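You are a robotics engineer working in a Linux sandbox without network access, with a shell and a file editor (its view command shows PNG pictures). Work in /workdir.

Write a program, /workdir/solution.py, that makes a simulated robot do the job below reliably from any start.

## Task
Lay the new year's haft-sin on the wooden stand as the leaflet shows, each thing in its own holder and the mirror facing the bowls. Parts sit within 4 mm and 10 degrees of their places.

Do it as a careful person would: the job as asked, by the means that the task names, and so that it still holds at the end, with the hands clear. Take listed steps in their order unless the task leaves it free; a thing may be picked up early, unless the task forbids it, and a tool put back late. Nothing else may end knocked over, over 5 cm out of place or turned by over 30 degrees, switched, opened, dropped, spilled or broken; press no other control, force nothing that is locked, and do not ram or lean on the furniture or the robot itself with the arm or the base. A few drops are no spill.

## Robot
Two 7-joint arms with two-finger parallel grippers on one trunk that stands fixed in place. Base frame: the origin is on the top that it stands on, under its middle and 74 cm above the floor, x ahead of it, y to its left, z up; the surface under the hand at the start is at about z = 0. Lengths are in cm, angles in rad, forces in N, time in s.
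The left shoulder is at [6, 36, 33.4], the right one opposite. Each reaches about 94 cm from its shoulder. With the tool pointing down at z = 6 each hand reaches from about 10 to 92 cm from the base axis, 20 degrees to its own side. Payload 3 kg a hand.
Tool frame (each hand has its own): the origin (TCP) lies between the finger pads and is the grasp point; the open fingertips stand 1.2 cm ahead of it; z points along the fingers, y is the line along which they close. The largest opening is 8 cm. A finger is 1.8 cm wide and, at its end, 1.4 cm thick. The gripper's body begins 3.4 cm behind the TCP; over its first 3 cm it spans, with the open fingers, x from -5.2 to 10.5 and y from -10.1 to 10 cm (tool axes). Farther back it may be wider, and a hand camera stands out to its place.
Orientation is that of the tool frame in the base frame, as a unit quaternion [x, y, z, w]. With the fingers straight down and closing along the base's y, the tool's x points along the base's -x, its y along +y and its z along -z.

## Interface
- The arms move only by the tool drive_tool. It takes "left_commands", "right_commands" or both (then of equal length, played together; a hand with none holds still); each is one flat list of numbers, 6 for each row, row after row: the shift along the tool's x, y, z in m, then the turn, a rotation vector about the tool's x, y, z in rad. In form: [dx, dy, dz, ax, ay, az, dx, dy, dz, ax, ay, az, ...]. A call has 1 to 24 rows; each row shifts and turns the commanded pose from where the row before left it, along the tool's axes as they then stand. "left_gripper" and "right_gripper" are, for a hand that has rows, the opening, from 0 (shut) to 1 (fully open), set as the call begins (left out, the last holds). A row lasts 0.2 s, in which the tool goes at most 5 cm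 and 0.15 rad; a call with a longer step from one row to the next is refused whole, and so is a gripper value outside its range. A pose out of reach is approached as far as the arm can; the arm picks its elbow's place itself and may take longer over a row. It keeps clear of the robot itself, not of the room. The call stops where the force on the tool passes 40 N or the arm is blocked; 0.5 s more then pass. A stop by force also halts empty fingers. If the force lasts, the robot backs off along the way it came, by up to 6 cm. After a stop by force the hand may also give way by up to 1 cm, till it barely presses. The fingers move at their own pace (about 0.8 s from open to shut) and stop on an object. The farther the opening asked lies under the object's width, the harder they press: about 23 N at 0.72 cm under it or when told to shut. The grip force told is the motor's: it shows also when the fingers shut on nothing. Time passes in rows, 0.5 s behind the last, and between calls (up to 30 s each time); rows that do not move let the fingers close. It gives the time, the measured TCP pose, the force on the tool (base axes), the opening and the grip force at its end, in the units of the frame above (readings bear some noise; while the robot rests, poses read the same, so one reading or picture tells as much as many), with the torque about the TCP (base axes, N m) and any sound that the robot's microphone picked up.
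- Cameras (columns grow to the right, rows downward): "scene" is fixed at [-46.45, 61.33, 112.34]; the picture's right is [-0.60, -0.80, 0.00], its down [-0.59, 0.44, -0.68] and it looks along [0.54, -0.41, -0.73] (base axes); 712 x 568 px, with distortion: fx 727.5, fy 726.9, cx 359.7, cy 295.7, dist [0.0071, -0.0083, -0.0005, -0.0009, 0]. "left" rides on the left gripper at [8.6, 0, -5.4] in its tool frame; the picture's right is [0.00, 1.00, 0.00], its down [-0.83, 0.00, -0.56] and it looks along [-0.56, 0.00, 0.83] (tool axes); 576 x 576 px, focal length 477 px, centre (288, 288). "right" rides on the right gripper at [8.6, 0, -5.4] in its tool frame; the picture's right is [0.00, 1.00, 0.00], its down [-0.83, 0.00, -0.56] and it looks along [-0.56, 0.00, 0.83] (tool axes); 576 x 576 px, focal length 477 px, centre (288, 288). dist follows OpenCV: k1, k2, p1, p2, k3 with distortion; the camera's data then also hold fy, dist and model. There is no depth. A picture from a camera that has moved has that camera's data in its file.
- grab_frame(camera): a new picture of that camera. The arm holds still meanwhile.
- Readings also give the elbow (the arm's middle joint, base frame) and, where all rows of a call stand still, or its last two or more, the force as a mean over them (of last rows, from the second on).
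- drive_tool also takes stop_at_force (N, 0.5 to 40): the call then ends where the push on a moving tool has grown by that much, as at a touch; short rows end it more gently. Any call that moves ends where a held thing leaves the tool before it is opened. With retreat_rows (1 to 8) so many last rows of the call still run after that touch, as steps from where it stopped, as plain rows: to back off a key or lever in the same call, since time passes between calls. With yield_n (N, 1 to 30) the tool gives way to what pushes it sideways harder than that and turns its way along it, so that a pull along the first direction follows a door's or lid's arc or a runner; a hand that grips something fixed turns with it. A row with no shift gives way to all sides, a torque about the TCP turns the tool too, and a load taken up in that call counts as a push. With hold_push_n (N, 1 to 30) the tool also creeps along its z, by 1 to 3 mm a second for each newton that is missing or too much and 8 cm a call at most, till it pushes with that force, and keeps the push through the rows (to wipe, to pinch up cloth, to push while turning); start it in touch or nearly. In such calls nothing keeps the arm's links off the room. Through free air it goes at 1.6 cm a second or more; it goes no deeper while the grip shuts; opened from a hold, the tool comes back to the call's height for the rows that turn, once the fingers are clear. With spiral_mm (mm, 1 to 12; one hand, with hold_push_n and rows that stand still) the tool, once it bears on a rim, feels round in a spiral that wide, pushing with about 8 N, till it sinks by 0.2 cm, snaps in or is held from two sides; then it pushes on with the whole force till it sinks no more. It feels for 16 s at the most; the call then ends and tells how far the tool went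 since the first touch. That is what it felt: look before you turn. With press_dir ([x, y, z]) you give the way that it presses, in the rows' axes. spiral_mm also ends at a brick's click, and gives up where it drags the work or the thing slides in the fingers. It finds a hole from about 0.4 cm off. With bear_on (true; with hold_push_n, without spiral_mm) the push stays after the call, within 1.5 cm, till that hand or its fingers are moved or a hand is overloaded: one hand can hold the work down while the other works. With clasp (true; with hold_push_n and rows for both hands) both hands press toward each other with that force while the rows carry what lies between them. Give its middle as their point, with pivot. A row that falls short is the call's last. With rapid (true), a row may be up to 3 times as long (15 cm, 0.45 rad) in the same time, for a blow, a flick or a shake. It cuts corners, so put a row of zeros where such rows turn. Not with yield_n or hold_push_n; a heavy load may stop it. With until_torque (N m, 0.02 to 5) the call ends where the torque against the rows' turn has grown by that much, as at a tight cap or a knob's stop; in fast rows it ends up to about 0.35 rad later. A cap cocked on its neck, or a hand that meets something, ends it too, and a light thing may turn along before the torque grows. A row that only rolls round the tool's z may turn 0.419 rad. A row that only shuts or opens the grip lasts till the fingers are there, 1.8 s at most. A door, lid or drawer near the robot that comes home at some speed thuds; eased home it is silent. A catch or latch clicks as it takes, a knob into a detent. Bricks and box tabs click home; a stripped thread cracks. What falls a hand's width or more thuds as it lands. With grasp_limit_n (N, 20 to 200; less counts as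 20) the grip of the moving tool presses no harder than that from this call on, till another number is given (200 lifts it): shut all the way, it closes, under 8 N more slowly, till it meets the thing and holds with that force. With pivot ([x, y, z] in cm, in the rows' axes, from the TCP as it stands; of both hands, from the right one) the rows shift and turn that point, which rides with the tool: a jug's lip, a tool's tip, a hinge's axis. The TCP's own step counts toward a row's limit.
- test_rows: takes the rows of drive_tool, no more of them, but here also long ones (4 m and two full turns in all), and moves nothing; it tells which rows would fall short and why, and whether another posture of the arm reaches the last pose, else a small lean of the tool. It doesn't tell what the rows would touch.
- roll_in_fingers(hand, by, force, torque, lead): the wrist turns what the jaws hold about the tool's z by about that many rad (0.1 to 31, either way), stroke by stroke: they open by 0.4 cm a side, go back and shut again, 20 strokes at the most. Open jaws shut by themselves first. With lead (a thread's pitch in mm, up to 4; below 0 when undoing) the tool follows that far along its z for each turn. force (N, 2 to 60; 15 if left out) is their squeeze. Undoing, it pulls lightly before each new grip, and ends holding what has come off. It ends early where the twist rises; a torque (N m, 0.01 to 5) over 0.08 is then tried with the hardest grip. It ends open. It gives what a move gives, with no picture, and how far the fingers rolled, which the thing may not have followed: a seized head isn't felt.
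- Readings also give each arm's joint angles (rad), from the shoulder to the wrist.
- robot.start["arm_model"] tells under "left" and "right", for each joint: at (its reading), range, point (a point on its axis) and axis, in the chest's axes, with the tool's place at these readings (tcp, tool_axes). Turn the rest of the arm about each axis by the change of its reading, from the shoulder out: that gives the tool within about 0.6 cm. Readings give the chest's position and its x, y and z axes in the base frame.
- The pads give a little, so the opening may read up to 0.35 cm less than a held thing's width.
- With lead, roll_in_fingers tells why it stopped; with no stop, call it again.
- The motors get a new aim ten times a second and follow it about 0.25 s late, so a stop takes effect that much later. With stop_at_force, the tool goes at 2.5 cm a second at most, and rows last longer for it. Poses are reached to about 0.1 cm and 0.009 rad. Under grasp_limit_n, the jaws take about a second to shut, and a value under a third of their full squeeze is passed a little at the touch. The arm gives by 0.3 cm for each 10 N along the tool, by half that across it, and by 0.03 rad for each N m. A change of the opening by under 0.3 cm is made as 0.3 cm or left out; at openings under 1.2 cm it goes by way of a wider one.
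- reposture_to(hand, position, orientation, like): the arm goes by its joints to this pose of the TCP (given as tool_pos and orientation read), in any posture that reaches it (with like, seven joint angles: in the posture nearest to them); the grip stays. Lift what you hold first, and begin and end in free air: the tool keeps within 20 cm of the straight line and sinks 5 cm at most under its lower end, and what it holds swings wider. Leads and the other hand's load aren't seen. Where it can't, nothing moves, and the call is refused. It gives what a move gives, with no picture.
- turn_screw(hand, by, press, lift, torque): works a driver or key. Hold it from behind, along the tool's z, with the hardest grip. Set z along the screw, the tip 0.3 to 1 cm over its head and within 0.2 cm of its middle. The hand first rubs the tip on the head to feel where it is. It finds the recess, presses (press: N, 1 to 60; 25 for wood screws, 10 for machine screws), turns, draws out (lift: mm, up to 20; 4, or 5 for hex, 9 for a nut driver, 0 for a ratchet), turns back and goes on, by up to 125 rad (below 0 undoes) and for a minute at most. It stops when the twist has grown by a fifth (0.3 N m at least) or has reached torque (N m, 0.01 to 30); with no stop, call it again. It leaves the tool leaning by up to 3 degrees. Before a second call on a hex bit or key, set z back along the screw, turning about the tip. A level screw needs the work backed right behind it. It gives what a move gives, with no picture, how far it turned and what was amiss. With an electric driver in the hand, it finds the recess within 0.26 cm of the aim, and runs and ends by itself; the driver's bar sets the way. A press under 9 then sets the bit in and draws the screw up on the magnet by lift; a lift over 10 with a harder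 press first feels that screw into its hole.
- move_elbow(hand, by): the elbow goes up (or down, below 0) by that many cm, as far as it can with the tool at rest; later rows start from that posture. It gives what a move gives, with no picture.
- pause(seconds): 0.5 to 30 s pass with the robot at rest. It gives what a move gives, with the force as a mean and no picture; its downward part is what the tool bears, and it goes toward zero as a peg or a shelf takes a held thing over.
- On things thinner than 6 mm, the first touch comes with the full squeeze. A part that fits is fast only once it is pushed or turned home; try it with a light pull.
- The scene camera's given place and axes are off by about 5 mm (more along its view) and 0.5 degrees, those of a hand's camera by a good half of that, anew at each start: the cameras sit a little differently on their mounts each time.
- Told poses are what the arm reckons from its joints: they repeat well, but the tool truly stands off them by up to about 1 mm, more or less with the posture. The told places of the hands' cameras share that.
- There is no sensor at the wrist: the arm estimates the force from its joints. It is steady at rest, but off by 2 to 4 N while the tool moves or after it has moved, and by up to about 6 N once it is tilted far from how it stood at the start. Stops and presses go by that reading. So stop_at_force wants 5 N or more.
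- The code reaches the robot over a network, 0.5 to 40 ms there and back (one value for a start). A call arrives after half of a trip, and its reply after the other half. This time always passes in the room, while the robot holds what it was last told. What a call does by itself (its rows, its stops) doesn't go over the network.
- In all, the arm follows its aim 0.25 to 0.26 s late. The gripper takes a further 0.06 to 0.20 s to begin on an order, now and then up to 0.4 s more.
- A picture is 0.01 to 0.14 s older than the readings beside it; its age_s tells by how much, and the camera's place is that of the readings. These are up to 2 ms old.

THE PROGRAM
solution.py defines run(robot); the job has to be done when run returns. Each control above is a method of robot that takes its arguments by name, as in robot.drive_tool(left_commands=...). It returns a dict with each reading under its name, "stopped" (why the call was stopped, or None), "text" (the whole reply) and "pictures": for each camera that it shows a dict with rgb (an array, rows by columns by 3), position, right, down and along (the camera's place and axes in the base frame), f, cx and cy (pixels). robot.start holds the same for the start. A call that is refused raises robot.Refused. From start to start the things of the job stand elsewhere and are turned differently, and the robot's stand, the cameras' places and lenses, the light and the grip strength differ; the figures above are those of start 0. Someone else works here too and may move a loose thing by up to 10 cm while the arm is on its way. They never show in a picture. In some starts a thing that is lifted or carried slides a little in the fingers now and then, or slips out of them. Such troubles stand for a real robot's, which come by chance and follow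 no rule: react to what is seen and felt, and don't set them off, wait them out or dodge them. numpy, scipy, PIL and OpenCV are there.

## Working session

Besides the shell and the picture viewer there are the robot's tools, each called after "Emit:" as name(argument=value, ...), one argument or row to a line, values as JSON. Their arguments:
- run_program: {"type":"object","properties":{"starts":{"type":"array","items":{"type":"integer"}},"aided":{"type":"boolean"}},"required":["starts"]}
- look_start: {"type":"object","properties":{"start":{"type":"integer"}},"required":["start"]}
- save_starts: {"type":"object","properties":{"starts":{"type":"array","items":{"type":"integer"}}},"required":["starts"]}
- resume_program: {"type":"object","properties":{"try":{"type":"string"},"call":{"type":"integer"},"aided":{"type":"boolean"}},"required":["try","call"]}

Start 0 reads:
time: 0.0
left_tool_pos: [50.24, 37.47, 30.06]
left_orientation: [-0.001, 1.0, 0.0, 0.0]
left_ft_force: [0.0, 0.0, 0.0]
left_wrist_torque: [0.0, 0.0, 0.0]
left_finger_gap: 7.99
left_grasp_force: 0.2
left_joint angles: [-0.052, -0.278, 0.017, 2.459, 0.007, 0.958, -0.037]
left_elbow: [5.29, 35.79, 66.1]
right_tool_pos: [67.29, -12.17, 33.19]
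right_orientation: [0.0, 1.0, 0.0, 0.0]
right_ft_force: [0.0, 0.0, 0.0]
right_wrist_torque: [0.0, 0.0, 0.0]
right_finger_gap: 7.99
right_grasp_force: 0.0
right_joint angles: [0.309, 0.339, 0.072, 1.613, -0.024, 1.192, 0.386]
right_elbow: [23.19, -29.89, 60.5]
chest position: [0.0, -0.0, 33.4]
chest axes: [[1.0, 0.0, 0.0], [0.0, 1.0, 0.0], [0.0, 0.0, 1.0]]
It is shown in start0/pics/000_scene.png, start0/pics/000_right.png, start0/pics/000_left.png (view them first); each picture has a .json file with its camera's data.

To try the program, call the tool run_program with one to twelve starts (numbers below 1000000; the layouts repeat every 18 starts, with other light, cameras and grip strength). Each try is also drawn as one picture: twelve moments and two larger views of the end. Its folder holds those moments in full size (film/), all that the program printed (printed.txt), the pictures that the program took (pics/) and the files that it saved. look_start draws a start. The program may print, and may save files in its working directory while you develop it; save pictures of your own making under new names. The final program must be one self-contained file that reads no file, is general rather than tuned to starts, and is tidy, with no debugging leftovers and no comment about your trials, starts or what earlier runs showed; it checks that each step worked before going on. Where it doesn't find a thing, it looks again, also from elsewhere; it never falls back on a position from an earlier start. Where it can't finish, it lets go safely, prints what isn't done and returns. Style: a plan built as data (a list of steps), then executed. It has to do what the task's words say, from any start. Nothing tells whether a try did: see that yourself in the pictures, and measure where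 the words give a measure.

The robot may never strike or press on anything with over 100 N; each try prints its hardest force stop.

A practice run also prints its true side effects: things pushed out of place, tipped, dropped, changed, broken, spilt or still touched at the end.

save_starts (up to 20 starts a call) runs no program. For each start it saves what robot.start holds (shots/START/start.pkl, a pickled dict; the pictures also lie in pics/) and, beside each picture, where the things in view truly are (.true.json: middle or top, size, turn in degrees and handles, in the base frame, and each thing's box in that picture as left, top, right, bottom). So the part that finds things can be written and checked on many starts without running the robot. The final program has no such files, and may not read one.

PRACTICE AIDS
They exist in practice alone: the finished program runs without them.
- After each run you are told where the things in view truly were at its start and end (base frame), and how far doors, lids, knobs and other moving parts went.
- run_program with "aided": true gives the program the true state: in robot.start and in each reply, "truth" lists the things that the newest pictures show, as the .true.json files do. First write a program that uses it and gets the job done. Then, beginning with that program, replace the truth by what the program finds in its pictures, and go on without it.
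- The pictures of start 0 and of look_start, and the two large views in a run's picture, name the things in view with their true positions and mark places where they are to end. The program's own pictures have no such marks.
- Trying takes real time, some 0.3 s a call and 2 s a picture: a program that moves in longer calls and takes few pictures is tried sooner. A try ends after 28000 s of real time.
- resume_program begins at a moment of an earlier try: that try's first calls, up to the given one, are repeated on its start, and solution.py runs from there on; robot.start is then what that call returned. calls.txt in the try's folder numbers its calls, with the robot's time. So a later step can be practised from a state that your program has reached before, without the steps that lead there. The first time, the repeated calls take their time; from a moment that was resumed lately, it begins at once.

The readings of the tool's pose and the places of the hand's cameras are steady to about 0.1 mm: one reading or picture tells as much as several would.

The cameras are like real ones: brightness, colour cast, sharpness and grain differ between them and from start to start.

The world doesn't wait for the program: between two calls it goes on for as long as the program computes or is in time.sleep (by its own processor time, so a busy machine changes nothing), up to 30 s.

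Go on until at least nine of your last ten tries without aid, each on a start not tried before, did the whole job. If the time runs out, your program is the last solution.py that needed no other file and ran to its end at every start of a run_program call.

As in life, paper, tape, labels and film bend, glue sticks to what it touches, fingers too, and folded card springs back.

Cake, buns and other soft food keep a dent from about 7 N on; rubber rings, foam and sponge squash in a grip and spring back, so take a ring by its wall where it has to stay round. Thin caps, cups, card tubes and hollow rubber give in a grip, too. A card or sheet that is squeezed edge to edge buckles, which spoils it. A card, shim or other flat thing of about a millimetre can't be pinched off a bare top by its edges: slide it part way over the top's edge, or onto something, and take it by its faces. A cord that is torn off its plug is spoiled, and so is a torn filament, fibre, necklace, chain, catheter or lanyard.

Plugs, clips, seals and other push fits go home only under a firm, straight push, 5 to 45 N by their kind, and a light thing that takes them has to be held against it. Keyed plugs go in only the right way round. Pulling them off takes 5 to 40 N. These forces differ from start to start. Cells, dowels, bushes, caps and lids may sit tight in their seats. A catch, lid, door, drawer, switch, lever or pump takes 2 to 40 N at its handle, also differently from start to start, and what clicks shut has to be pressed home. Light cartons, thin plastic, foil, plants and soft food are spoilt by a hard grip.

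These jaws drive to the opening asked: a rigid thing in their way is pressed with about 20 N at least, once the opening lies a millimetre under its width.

```bash
cd /workdir; ls -laR . | head -60; for f in start0/pics/*.json; do echo $f; cat $f; echo; done; nproc; python3 -c "import cv2, scipy, numpy; print(cv2.__version__, scipy.__version__, numpy.__version__)"
```

```text
.:
total 16
drwxr-xr-x  4 agent agent 4096 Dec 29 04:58 .
drwxr-xr-x 22 root  root  4096 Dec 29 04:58 ..
drwxr-xr-x  2 agent agent 4096 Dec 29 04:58 pics
drwxr-xr-x  3 agent agent 4096 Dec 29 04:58 start0

./pics:
total 8
drwxr-xr-x 2 agent agent 4096 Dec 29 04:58 .
drwxr-xr-x 4 agent agent 4096 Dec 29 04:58 ..

./start0:
total 12
drwxr-xr-x 3 agent agent 4096 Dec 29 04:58 .
drwxr-xr-x 4 agent agent 4096 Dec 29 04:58 ..
drwxr-xr-x 2 agent agent 4096 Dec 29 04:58 pics

./start0/pics:
total 1356
drwxr-xr-x 2 agent agent   4096 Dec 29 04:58 .
drwxr-xr-x 3 agent agent   4096 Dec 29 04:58 ..
-rw-r--r-- 1 agent agent    189 Jan  1  1970 000_left.json
-rw-r--r-- 1 agent agent 315538 Jan  1  1970 000_left.png
-rw-r--r-- 1 agent agent    194 Jan  1  1970 000_right.json
-rw-r--r-- 1 agent agent 381589 Jan  1  1970 000_right.png
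-rw-r--r-- 1 agent agent    275 Jan  1  1970 000_scene.json
-rw-r--r-- 1 agent agent 660278 Jan  1  1970 000_scene.png
start0/pics/000_left.json
{"position": [41.62, 37.52, 35.51], "right": [-0.0014, 1.0, -0.001], "down": [0.8268, 0.0017, 0.5626], "along": [0.5626, -0.0, -0.8268], "f": 477.4, "cx": 288.0, "cy": 288.0, "age_s": 0.09}
start0/pics/000_right.json
{"position": [58.68, -12.15, 38.72], "right": [-0.0004, 1.0, -0.0004], "down": [0.8273, 0.0005, 0.5618], "along": [0.5618, -0.0001, -0.8273], "f": 477.4, "cx": 288.0, "cy": 288.0, "age_s": 0.11}
start0/pics/000_scene.json
{"position": [-46.45, 61.33, 112.34], "right": [-0.6018, -0.7986, 0.0], "down": [-0.5865, 0.442, -0.6787], "along": [0.542, -0.4085, -0.7344], "f": 727.5, "cx": 359.7, "cy": 295.7, "fy": 726.9, "dist": [0.0071, -0.0083, -0.0005, -0.0009, 0], "model": "radial", "age_s": 0.11}
2
4.12.0 1.16.1 2.3.5
```

View /workdir/start0/pics/000_scene.png

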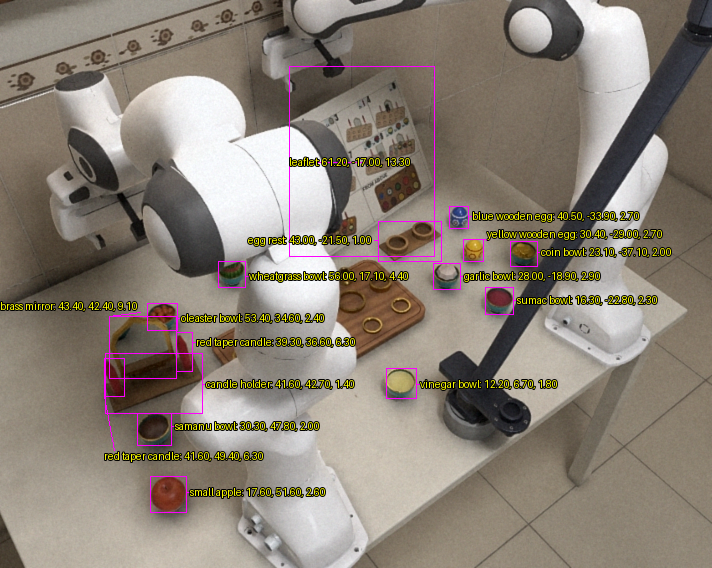

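View /workdir/start0/pics/000_right.png

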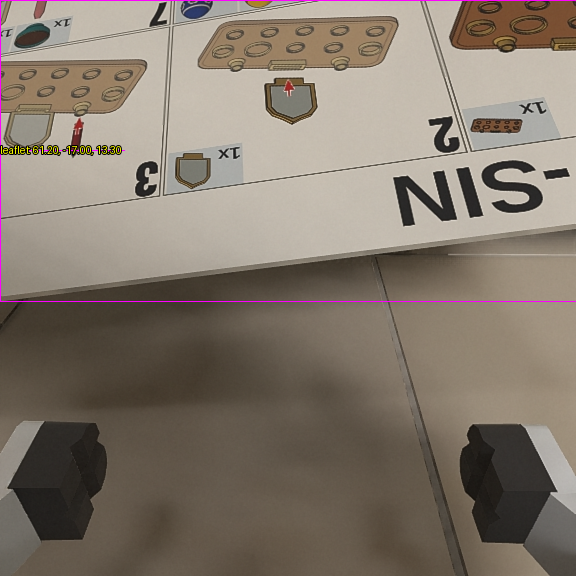

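View /workdir/start0/pics/000_left.png

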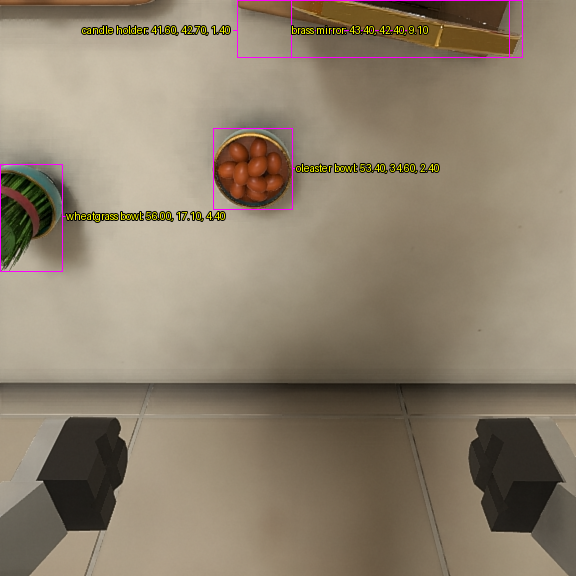

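Emit:
save_starts(
  starts=[0,1,2,3,4,5,6,7,8,9,10,11,12,13,14,15,16,17],
)

```text
shots/0: start.pkl, pics/000_scene.true.json, pics/000_right.true.json, pics/000_left.true.json
shots/1: start.pkl, pics/000_scene.true.json, pics/000_right.true.json, pics/000_left.true.json
shots/2: start.pkl, pics/000_scene.true.json, pics/000_right.true.json, pics/000_left.true.json
shots/3: start.pkl, pics/000_scene.true.json, pics/000_right.true.json, pics/000_left.true.json
shots/4: start.pkl, pics/000_scene.true.json, pics/000_right.true.json, pics/000_left.true.json
shots/5: start.pkl, pics/000_scene.true.json, pics/000_right.true.json, pics/000_left.true.json
shots/6: start.pkl, pics/000_scene.true.json, pics/000_right.true.json, pics/000_left.true.json
shots/7: start.pkl, pics/000_scene.true.json, pics/000_right.true.json, pics/000_left.true.json
shots/8: start.pkl, pics/000_scene.true.json, pics/000_right.true.json, pics/000_left.true.json
shots/9: start.pkl, pics/000_scene.true.json, pics/000_right.true.json, pics/000_left.true.json
shots/10: start.pkl, pics/000_scene.true.json, pics/000_right.true.json, pics/000_left.true.json
shots/11: start.pkl, pics/000_scene.true.json, pics/000_right.true.json, pics/000_left.true.json
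shots/12: start.pkl, pics/000_scene.true.json, pics/000_right.true.json, pics/000_left.true.json
shots/13: start.pkl, pics/000_scene.true.json, pics/000_right.true.json, pics/000_left.true.json
shots/14: start.pkl, pics/000_scene.true.json, pics/000_right.true.json, pics/000_left.true.json
shots/15: start.pkl, pics/000_scene.true.json, pics/000_right.true.json, pics/000_left.true.json
shots/16: start.pkl, pics/000_scene.true.json, pics/000_right.true.json, pics/000_left.true.json
shots/17: start.pkl, pics/000_scene.true.json, pics/000_right.true.json, pics/000_left.true.json
```

Emit:
look_start(
  start=1,
)

```text
time: 0.0
left_tool_pos: [59.6, 5.59, 26.95]
left_orientation: [0.0, 1.0, 0.0, 0.001]
left_ft_force: [0.0, 0.0, 0.0]
left_wrist_torque: [0.0, 0.0, 0.0]
left_finger_gap: 8.0
left_grasp_force: 0.0
left_joint angles: [0.44, 0.264, 0.082, 1.888, -0.026, 0.99, 0.532]
left_elbow: [20.3, 28.51, 61.81]
right_tool_pos: [40.07, -38.39, 33.11]
right_orientation: [0.0, 1.0, 0.0, 0.0]
right_ft_force: [0.0, 0.0, 0.0]
right_wrist_torque: [0.0, 0.0, 0.0]
right_finger_gap: 8.0
right_grasp_force: 0.0
right_joint angles: [-0.08, -0.654, 0.01, 2.686, 0.007, 1.11, -0.075]
right_elbow: [-6.6, -34.91, 63.49]
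chest position: [0.0, 0.01, 33.41]
chest axes: [[1.0, 0.0, 0.0], [0.0, 1.0, 0.0], [0.0, 0.0, 1.0]]
pictures: runs/002_start1/pics/000_scene.png, runs/002_start1/pics/000_right.png, runs/002_start1/pics/000_left.png
```

```bash
cd /workdir; ls -R shots/0 runs; for f in shots/0/pics/*.true.json; do echo $f; cat $f; echo; done; python3 -c "
import pickle
d=pickle.load(open('shots/0/start.pkl','rb'))
for k,v in d.items():
    if k=='pictures':
        for c,p in v.items(): print(c,{a:(b if a!='rgb' else b.shape) for a,b in p.items()})
    else: print(k,repr(v))
"
```

```text
runs:
002_start1

runs/002_start1:
pics

runs/002_start1/pics:
000_left.json
000_left.png
000_right.json
000_right.png
000_scene.json
000_scene.png

shots/0:
pics
start.pkl

shots/0/pics:
000_left.json
000_left.png
000_left.true.json
000_right.json
000_right.png
000_right.true.json
000_scene.json
000_scene.png
000_scene.true.json
shots/0/pics/000_left.true.json
{"time_s": 0.0, "things": [{"name": "sumac bowl", "centre": [16.3, -22.8, 2.3], "size": [5.6, 5.6, 4.5], "yaw": -127.0, "tilt": 0, "foot_top_z": [0.0, 4.5]}, {"name": "samanu bowl", "centre": [30.3, 47.8, 2.0], "size": [5.6, 5.6, 3.9], "yaw": -42.0, "tilt": 0, "foot_top_z": [0.0, 3.9]}, {"name": "coin bowl", "centre": [23.1, -37.1, 2.0], "size": [5.6, 5.6, 4.0], "yaw": 31.0, "tilt": 0, "foot_top_z": [0.0, 4.1]}, {"name": "oleaster bowl", "centre": [53.4, 34.6, 2.4], "size": [5.6, 5.6, 4.7], "yaw": -94.0, "tilt": 0, "foot_top_z": [0.0, 4.7], "box": [213, 128, 292, 209]}, {"name": "vinegar bowl", "centre": [12.2, 6.7, 1.8], "size": [5.6, 5.6, 3.6], "yaw": 22.0, "tilt": 0, "foot_top_z": [0.0, 3.6]}, {"name": "garlic bowl", "centre": [28.0, -18.9, 2.9], "size": [5.6, 5.6, 5.7], "yaw": -2.0, "tilt": 0, "foot_top_z": [0.0, 5.7]}, {"name": "wheatgrass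 bowl", "centre": [56.0, 17.1, 4.4], "size": [5.6, 5.6, 8.8], "yaw": 66.0, "tilt": 0, "foot_top_z": [0.0, 8.8], "box": [0, 164, 62, 271]}, {"name": "small apple", "centre": [17.6, 51.6, 2.6], "size": [5.7, 5.4, 5.2], "yaw": 153.0, "tilt": 0, "foot_top_z": [0.0, 5.2]}, {"name": "brass mirror", "centre": [43.4, 42.4, 9.1], "size": [10.4, 0.8, 16.6], "yaw": -100.0, "tilt": 0, "foot_top_z": [0.8, 17.4], "box": [291, 0, 522, 57]}, {"name": "red taper candle", "centre": [41.6, 49.4, 6.3], "size": [1.8, 1.8, 11.0], "yaw": -100.0, "tilt": 0, "foot_top_z": [0.8, 11.8]}, {"name": "blue wooden egg", "centre": [40.5, -33.9, 2.7], "size": [4.3, 4.1, 5.5], "yaw": 58.0, "tilt": 0, "foot_top_z": [0.0, 5.5]}, {"name": "red taper candle", "centre": [39.3, 36.6, 6.3], "size": [1.8, 1.8, 11.0], "yaw": -100.0, "tilt": 0, "foot_top_z": [0.8, 11.8]}, {"name": "yellow wooden egg", "centre": [30.4, -29.0, 2.7], "size": [4.3, 4.1, 5.5], "yaw": 10.0, "tilt": 0, "foot_top_z": [0.0, 5.5]}, {"name": "leaflet", "centre": [61.2, -17.0, 13.3], "size": [42.0, 19.3, 26.5], "yaw": -81.0, "tilt": 0, "foot_top_z": [0.0, 26.5]}, {"name": "candle holder", "centre": [41.6, 42.7, 1.4], "size": [17.0, 7.0, 2.8], "yaw": -100.0, "tilt": 0, "foot_top_z": [0.0, 2.8], "box": [237, 0, 509, 57]}, {"name": "egg rest", "centre": [43.0, -21.5, 1.0], "size": [14.0, 6.0, 1.9], "yaw": -90.0, "tilt": 0, "foot_top_z": [0.0, 1.9]}]}
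shots/0/pics/000_right.true.json
{"time_s": 0.0, "things": [{"name": "sumac bowl", "centre": [16.3, -22.8, 2.3], "size": [5.6, 5.6, 4.5], "yaw": -127.0, "tilt": 0, "foot_top_z": [0.0, 4.5]}, {"name": "samanu bowl", "centre": [30.3, 47.8, 2.0], "size": [5.6, 5.6, 3.9], "yaw": -42.0, "tilt": 0, "foot_top_z": [0.0, 3.9]}, {"name": "coin bowl", "centre": [23.1, -37.1, 2.0], "size": [5.6, 5.6, 4.0], "yaw": 31.0, "tilt": 0, "foot_top_z": [0.0, 4.1]}, {"name": "oleaster bowl", "centre": [53.4, 34.6, 2.4], "size": [5.6, 5.6, 4.7], "yaw": -94.0, "tilt": 0, "foot_top_z": [0.0, 4.7]}, {"name": "vinegar bowl", "centre": [12.2, 6.7, 1.8], "size": [5.6, 5.6, 3.6], "yaw": 22.0, "tilt": 0, "foot_top_z": [0.0, 3.6]}, {"name": "garlic bowl", "centre": [28.0, -18.9, 2.9], "size": [5.6, 5.6, 5.7], "yaw": -2.0, "tilt": 0, "foot_top_z": [0.0, 5.7]}, {"name": "wheatgrass bowl", "centre": [56.0, 17.1, 4.4], "size": [5.6, 5.6, 8.8], "yaw": 66.0, "tilt": 0, "foot_top_z": [0.0, 8.8]}, {"name": "small apple", "centre": [17.6, 51.6, 2.6], "size": [5.7, 5.4, 5.2], "yaw": 153.0, "tilt": 0, "foot_top_z": [0.0, 5.2]}, {"name": "brass mirror", "centre": [43.4, 42.4, 9.1], "size": [10.4, 0.8, 16.6], "yaw": -100.0, "tilt": 0, "foot_top_z": [0.8, 17.4]}, {"name": "red taper candle", "centre": [41.6, 49.4, 6.3], "size": [1.8, 1.8, 11.0], "yaw": -100.0, "tilt": 0, "foot_top_z": [0.8, 11.8]}, {"name": "blue wooden egg", "centre": [40.5, -33.9, 2.7], "size": [4.3, 4.1, 5.5], "yaw": 58.0, "tilt": 0, "foot_top_z": [0.0, 5.5]}, {"name": "red taper candle", "centre": [39.3, 36.6, 6.3], "size": [1.8, 1.8, 11.0], "yaw": -100.0, "tilt": 0, "foot_top_z": [0.8, 11.8]}, {"name": "yellow wooden egg", "centre": [30.4, -29.0, 2.7], "size": [4.3, 4.1, 5.5], "yaw": 10.0, "tilt": 0, "foot_top_z": [0.0, 5.5]}, {"name": "leaflet",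 "centre": [61.2, -17.0, 13.3], "size": [42.0, 19.3, 26.5], "yaw": -81.0, "tilt": 0, "foot_top_z": [0.0, 26.5], "box": [0, 0, 576, 301]}, {"name": "candle holder", "centre": [41.6, 42.7, 1.4], "size": [17.0, 7.0, 2.8], "yaw": -100.0, "tilt": 0, "foot_top_z": [0.0, 2.8]}, {"name": "egg rest", "centre": [43.0, -21.5, 1.0], "size": [14.0, 6.0, 1.9], "yaw": -90.0, "tilt": 0, "foot_top_z": [0.0, 1.9]}]}
shots/0/pics/000_scene.true.json
{"time_s": 0.0, "things": [{"name": "sumac bowl", "centre": [16.3, -22.8, 2.3], "size": [5.6, 5.6, 4.5], "yaw": -127.0, "tilt": 0, "foot_top_z": [0.0, 4.5], "box": [485, 287, 513, 314]}, {"name": "samanu bowl", "centre": [30.3, 47.8, 2.0], "size": [5.6, 5.6, 3.9], "yaw": -42.0, "tilt": 0, "foot_top_z": [0.0, 3.9], "box": [137, 413, 171, 445]}, {"name": "coin bowl", "centre": [23.1, -37.1, 2.0], "size": [5.6, 5.6, 4.0], "yaw": 31.0, "tilt": 0, "foot_top_z": [0.0, 4.1], "box": [510, 241, 537, 266]}, {"name": "oleaster bowl", "centre": [53.4, 34.6, 2.4], "size": [5.6, 5.6, 4.7], "yaw": -94.0, "tilt": 0, "foot_top_z": [0.0, 4.7], "box": [147, 303, 177, 330]}, {"name": "vinegar bowl", "centre": [12.2, 6.7, 1.8], "size": [5.6, 5.6, 3.6], "yaw": 22.0, "tilt": 0, "foot_top_z": [0.0, 3.6], "box": [386, 368, 416, 398]}, {"name": "garlic bowl", "centre": [28.0, -18.9, 2.9], "size": [5.6, 5.6, 5.7], "yaw": -2.0, "tilt": 0, "foot_top_z": [0.0, 5.7], "box": [433, 263, 460, 289]}, {"name": "wheatgrass bowl", "centre": [56.0, 17.1, 4.4], "size": [5.6, 5.6, 8.8], "yaw": 66.0, "tilt": 0, "foot_top_z": [0.0, 8.8], "box": [218, 261, 245, 287]}, {"name": "small apple", "centre": [17.6, 51.6, 2.6], "size": [5.7, 5.4, 5.2], "yaw": 153.0, "tilt": 0, "foot_top_z": [0.0, 5.2], "box": [150, 476, 186, 512]}, {"name": "brass mirror", "centre": [43.4, 42.4, 9.1], "size": [10.4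, 0.8, 16.6], "yaw": -100.0, "tilt": 0, "foot_top_z": [0.8, 17.4], "box": [109, 316, 176, 378]}, {"name": "red taper candle", "centre": [41.6, 49.4, 6.3], "size": [1.8, 1.8, 11.0], "yaw": -100.0, "tilt": 0, "foot_top_z": [0.8, 11.8], "box": [104, 358, 124, 396]}, {"name": "blue wooden egg", "centre": [40.5, -33.9, 2.7], "size": [4.3, 4.1, 5.5], "yaw": 58.0, "tilt": 0, "foot_top_z": [0.0, 5.5], "box": [449, 206, 468, 228]}, {"name": "red taper candle", "centre": [39.3, 36.6, 6.3], "size": [1.8, 1.8, 11.0], "yaw": -100.0, "tilt": 0, "foot_top_z": [0.8, 11.8], "box": [176, 332, 192, 371]}, {"name": "yellow wooden egg", "centre": [30.4, -29.0, 2.7], "size": [4.3, 4.1, 5.5], "yaw": 10.0, "tilt": 0, "foot_top_z": [0.0, 5.5], "box": [463, 239, 483, 261]}, {"name": "leaflet", "centre": [61.2, -17.0, 13.3], "size": [42.0, 19.3, 26.5], "yaw": -81.0, "tilt": 0, "foot_top_z": [0.0, 26.5], "box": [289, 66, 434, 256]}, {"name": "candle holder", "centre": [41.6, 42.7, 1.4], "size": [17.0, 7.0, 2.8], "yaw": -100.0, "tilt": 0, "foot_top_z": [0.0, 2.8], "box": [105, 353, 202, 413]}, {"name": "egg rest", "centre": [43.0, -21.5, 1.0], "size": [14.0, 6.0, 1.9], "yaw": -90.0, "tilt": 0, "foot_top_z": [0.0, 1.9], "box": [378, 221, 441, 261]}]}
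stopped None
text 'time: 0.0\nleft_tool_pos: [50.24, 37.47, 30.06]\nleft_orientation: [-0.001, 1.0, 0.0, 0.0]\nleft_ft_force: [0.0, 0.0, 0.0]\nleft_wrist_torque: [0.0, 0.0, 0.0]\nleft_finger_gap: 7.99\nleft_grasp_force: 0.2\nleft_joint angles: [-0.052, -0.278, 0.017, 2.459, 0.007, 0.958, -0.037]\nleft_elbow: [5.29, 35.79, 66.1]\nright_tool_pos: [67.29, -12.17, 33.19]\nright_orientation: [0.0, 1.0, 0.0, 0.0]\nright_ft_force: [0.0, 0.0, 0.0]\nright_wrist_torque: [0.0, 0.0, 0.0]\nright_finger_gap: 7.99\nright_grasp_force: 0.0\nright_joint angles: [0.309, 0.339, 0.072, 1.613, -0.024, 1.192, 0.386]\nright_elbow: [23.19, -29.89, 60.5]\nchest position: [0.0, -0.0, 33.4]\nchest axes: [[1.0, 0.0, 0.0], [0.0, 1.0, 0.0], [0.0, 0.0, 1.0]]'
time 0.0
left_tool_pos [50.24, 37.47, 30.06]
left_orientation [-0.001, 1.0, 0.0, 0.0]
left_ft_force [0.0, 0.0, 0.0]
left_wrist_torque [0.0, 0.0, 0.0]
left_finger_gap 7.99
left_grasp_force 0.2
left_joint angles [-0.052, -0.278, 0.017, 2.459, 0.007, 0.958, -0.037]
left_elbow [5.29, 35.79, 66.1]
right_tool_pos [67.29, -12.17, 33.19]
right_orientation [0.0, 1.0, 0.0, 0.0]
right_ft_force [0.0, 0.0, 0.0]
right_wrist_torque [0.0, 0.0, 0.0]
right_finger_gap 7.99
right_grasp_force 0.0
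right_joint angles [0.309, 0.339, 0.072, 1.613, -0.024, 1.192, 0.386]
right_elbow [23.19, -29.89, 60.5]
chest position [0.0, -0.0, 33.4]
chest axes [[1.0, 0.0, 0.0], [0.0, 1.0, 0.0], [0.0, 0.0, 1.0]]
scene {'position': array([-46.45,  61.33, 112.34]), 'right': array([-0.6018, -0.7986,  0.    ]), 'down': array([-0.5865,  0.442 , -0.6787]), 'along': array([ 0.542 , -0.4085, -0.7344]), 'f': 727.5, 'cx': 359.7, 'cy': 295.7, 'fy': 726.9, 'dist': array([ 0.0071, -0.0083, -0.0005, -0.0009,  0.    ]), 'model': 'radial', 'age_s': 0.11, 'rgb': (568, 712, 3)}
right {'position': array([ 58.68, -12.15,  38.72]), 'right': array([-4.e-04,  1.e+00, -4.e-04]), 'down': array([8.273e-01, 5.000e-04, 5.618e-01]), 'along': array([ 5.618e-01, -1.000e-04, -8.273e-01]), 'f': 477.4, 'cx': 288.0, 'cy': 288.0, 'age_s': 0.11, 'rgb': (576, 576, 3)}
left {'position': array([41.62, 37.52, 35.51]), 'right': array([-0.0014,  1.    , -0.001 ]), 'down': array([0.8268, 0.0017, 0.5626]), 'along': array([ 0.5626, -0.    , -0.8268]), 'f': 477.4, 'cx': 288.0, 'cy': 288.0, 'age_s': 0.09, 'rgb': (576, 576, 3)}
arm_model {'left': {'at': [-0.05166, -0.27768, 0.01745, 2.45969, 0.00663, 0.95888, -0.037], 'range': [[-2.86234, 2.86234], [-1.72788, 1.72788], [-2.86234, 2.86234], [0.10472, 3.03687], [-2.86234, 2.86234], [-0.57596, 3.12414], [-3.64774, 2.07694]], 'point': [[6.0, 36.0, 0.0], [6.0, 36.0, 0.0], [-2.65, 35.55, 30.39], [5.28, 35.82, 32.65], [41.44, 37.15, 17.37], [41.44, 37.15, 17.37], [50.24, 37.49, 6.67]], 'axis': [[0.0, 0.0, -1.0], [-0.0517, 0.9987, 0.0], [0.2737, 0.0142, -0.9617], [-0.0348, 0.9994, 0.0048], [-0.8183, -0.0313, 0.574], [-0.0386, 0.9993, -0.0006], [-0.0006, 0.0005, 1.0]], 'slides': [False, False, False, False, False, False, False], 'tcp': [50.24, 37.48, -3.33], 'tool_axes': [[-1.0, -0.0016, -0.0006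], [-0.0016, 1.0, -0.0005], [0.0006, -0.0005, -1.0]]}, 'right': {'at': [0.30945, 0.33824, 0.07138, 1.61338, -0.02513, 1.19119, 0.38572], 'range': [[-2.86234, 2.86234], [-1.72788, 1.72788], [-2.86234, 2.86234], [0.10472, 3.03687], [-2.86234, 2.86234], [-0.57596, 3.12414], [-3.64774, 2.07694]], 'point': [[6.0, -36.0, 0.0], [6.0, -36.0, 0.0], [15.99, -32.81, 29.81], [23.2, -29.88, 27.08], [59.15, -15.49, 20.5], [59.15, -15.49, 20.5], [67.3, -12.18, 9.8]], 'axis': [[0.0, 0.0, 1.0], [-0.3045, 0.9525, 0.0], [0.3161, 0.101, 0.9433], [-0.3678, 0.9296, 0.0237], [0.8603, 0.3498, -0.3709], [-0.3765, 0.9264, 0.0003], [-0.0005, 0.0001, -1.0]], 'slides': [False, False, False, False, False, False, False], 'tcp': [67.29, -12.18, -0.2], 'tool_axes': [[-1.0, -0.0004, 0.0005], [-0.0004, 1.0, 0.0001], [-0.0005, 0.0001, -1.0]]}}
```

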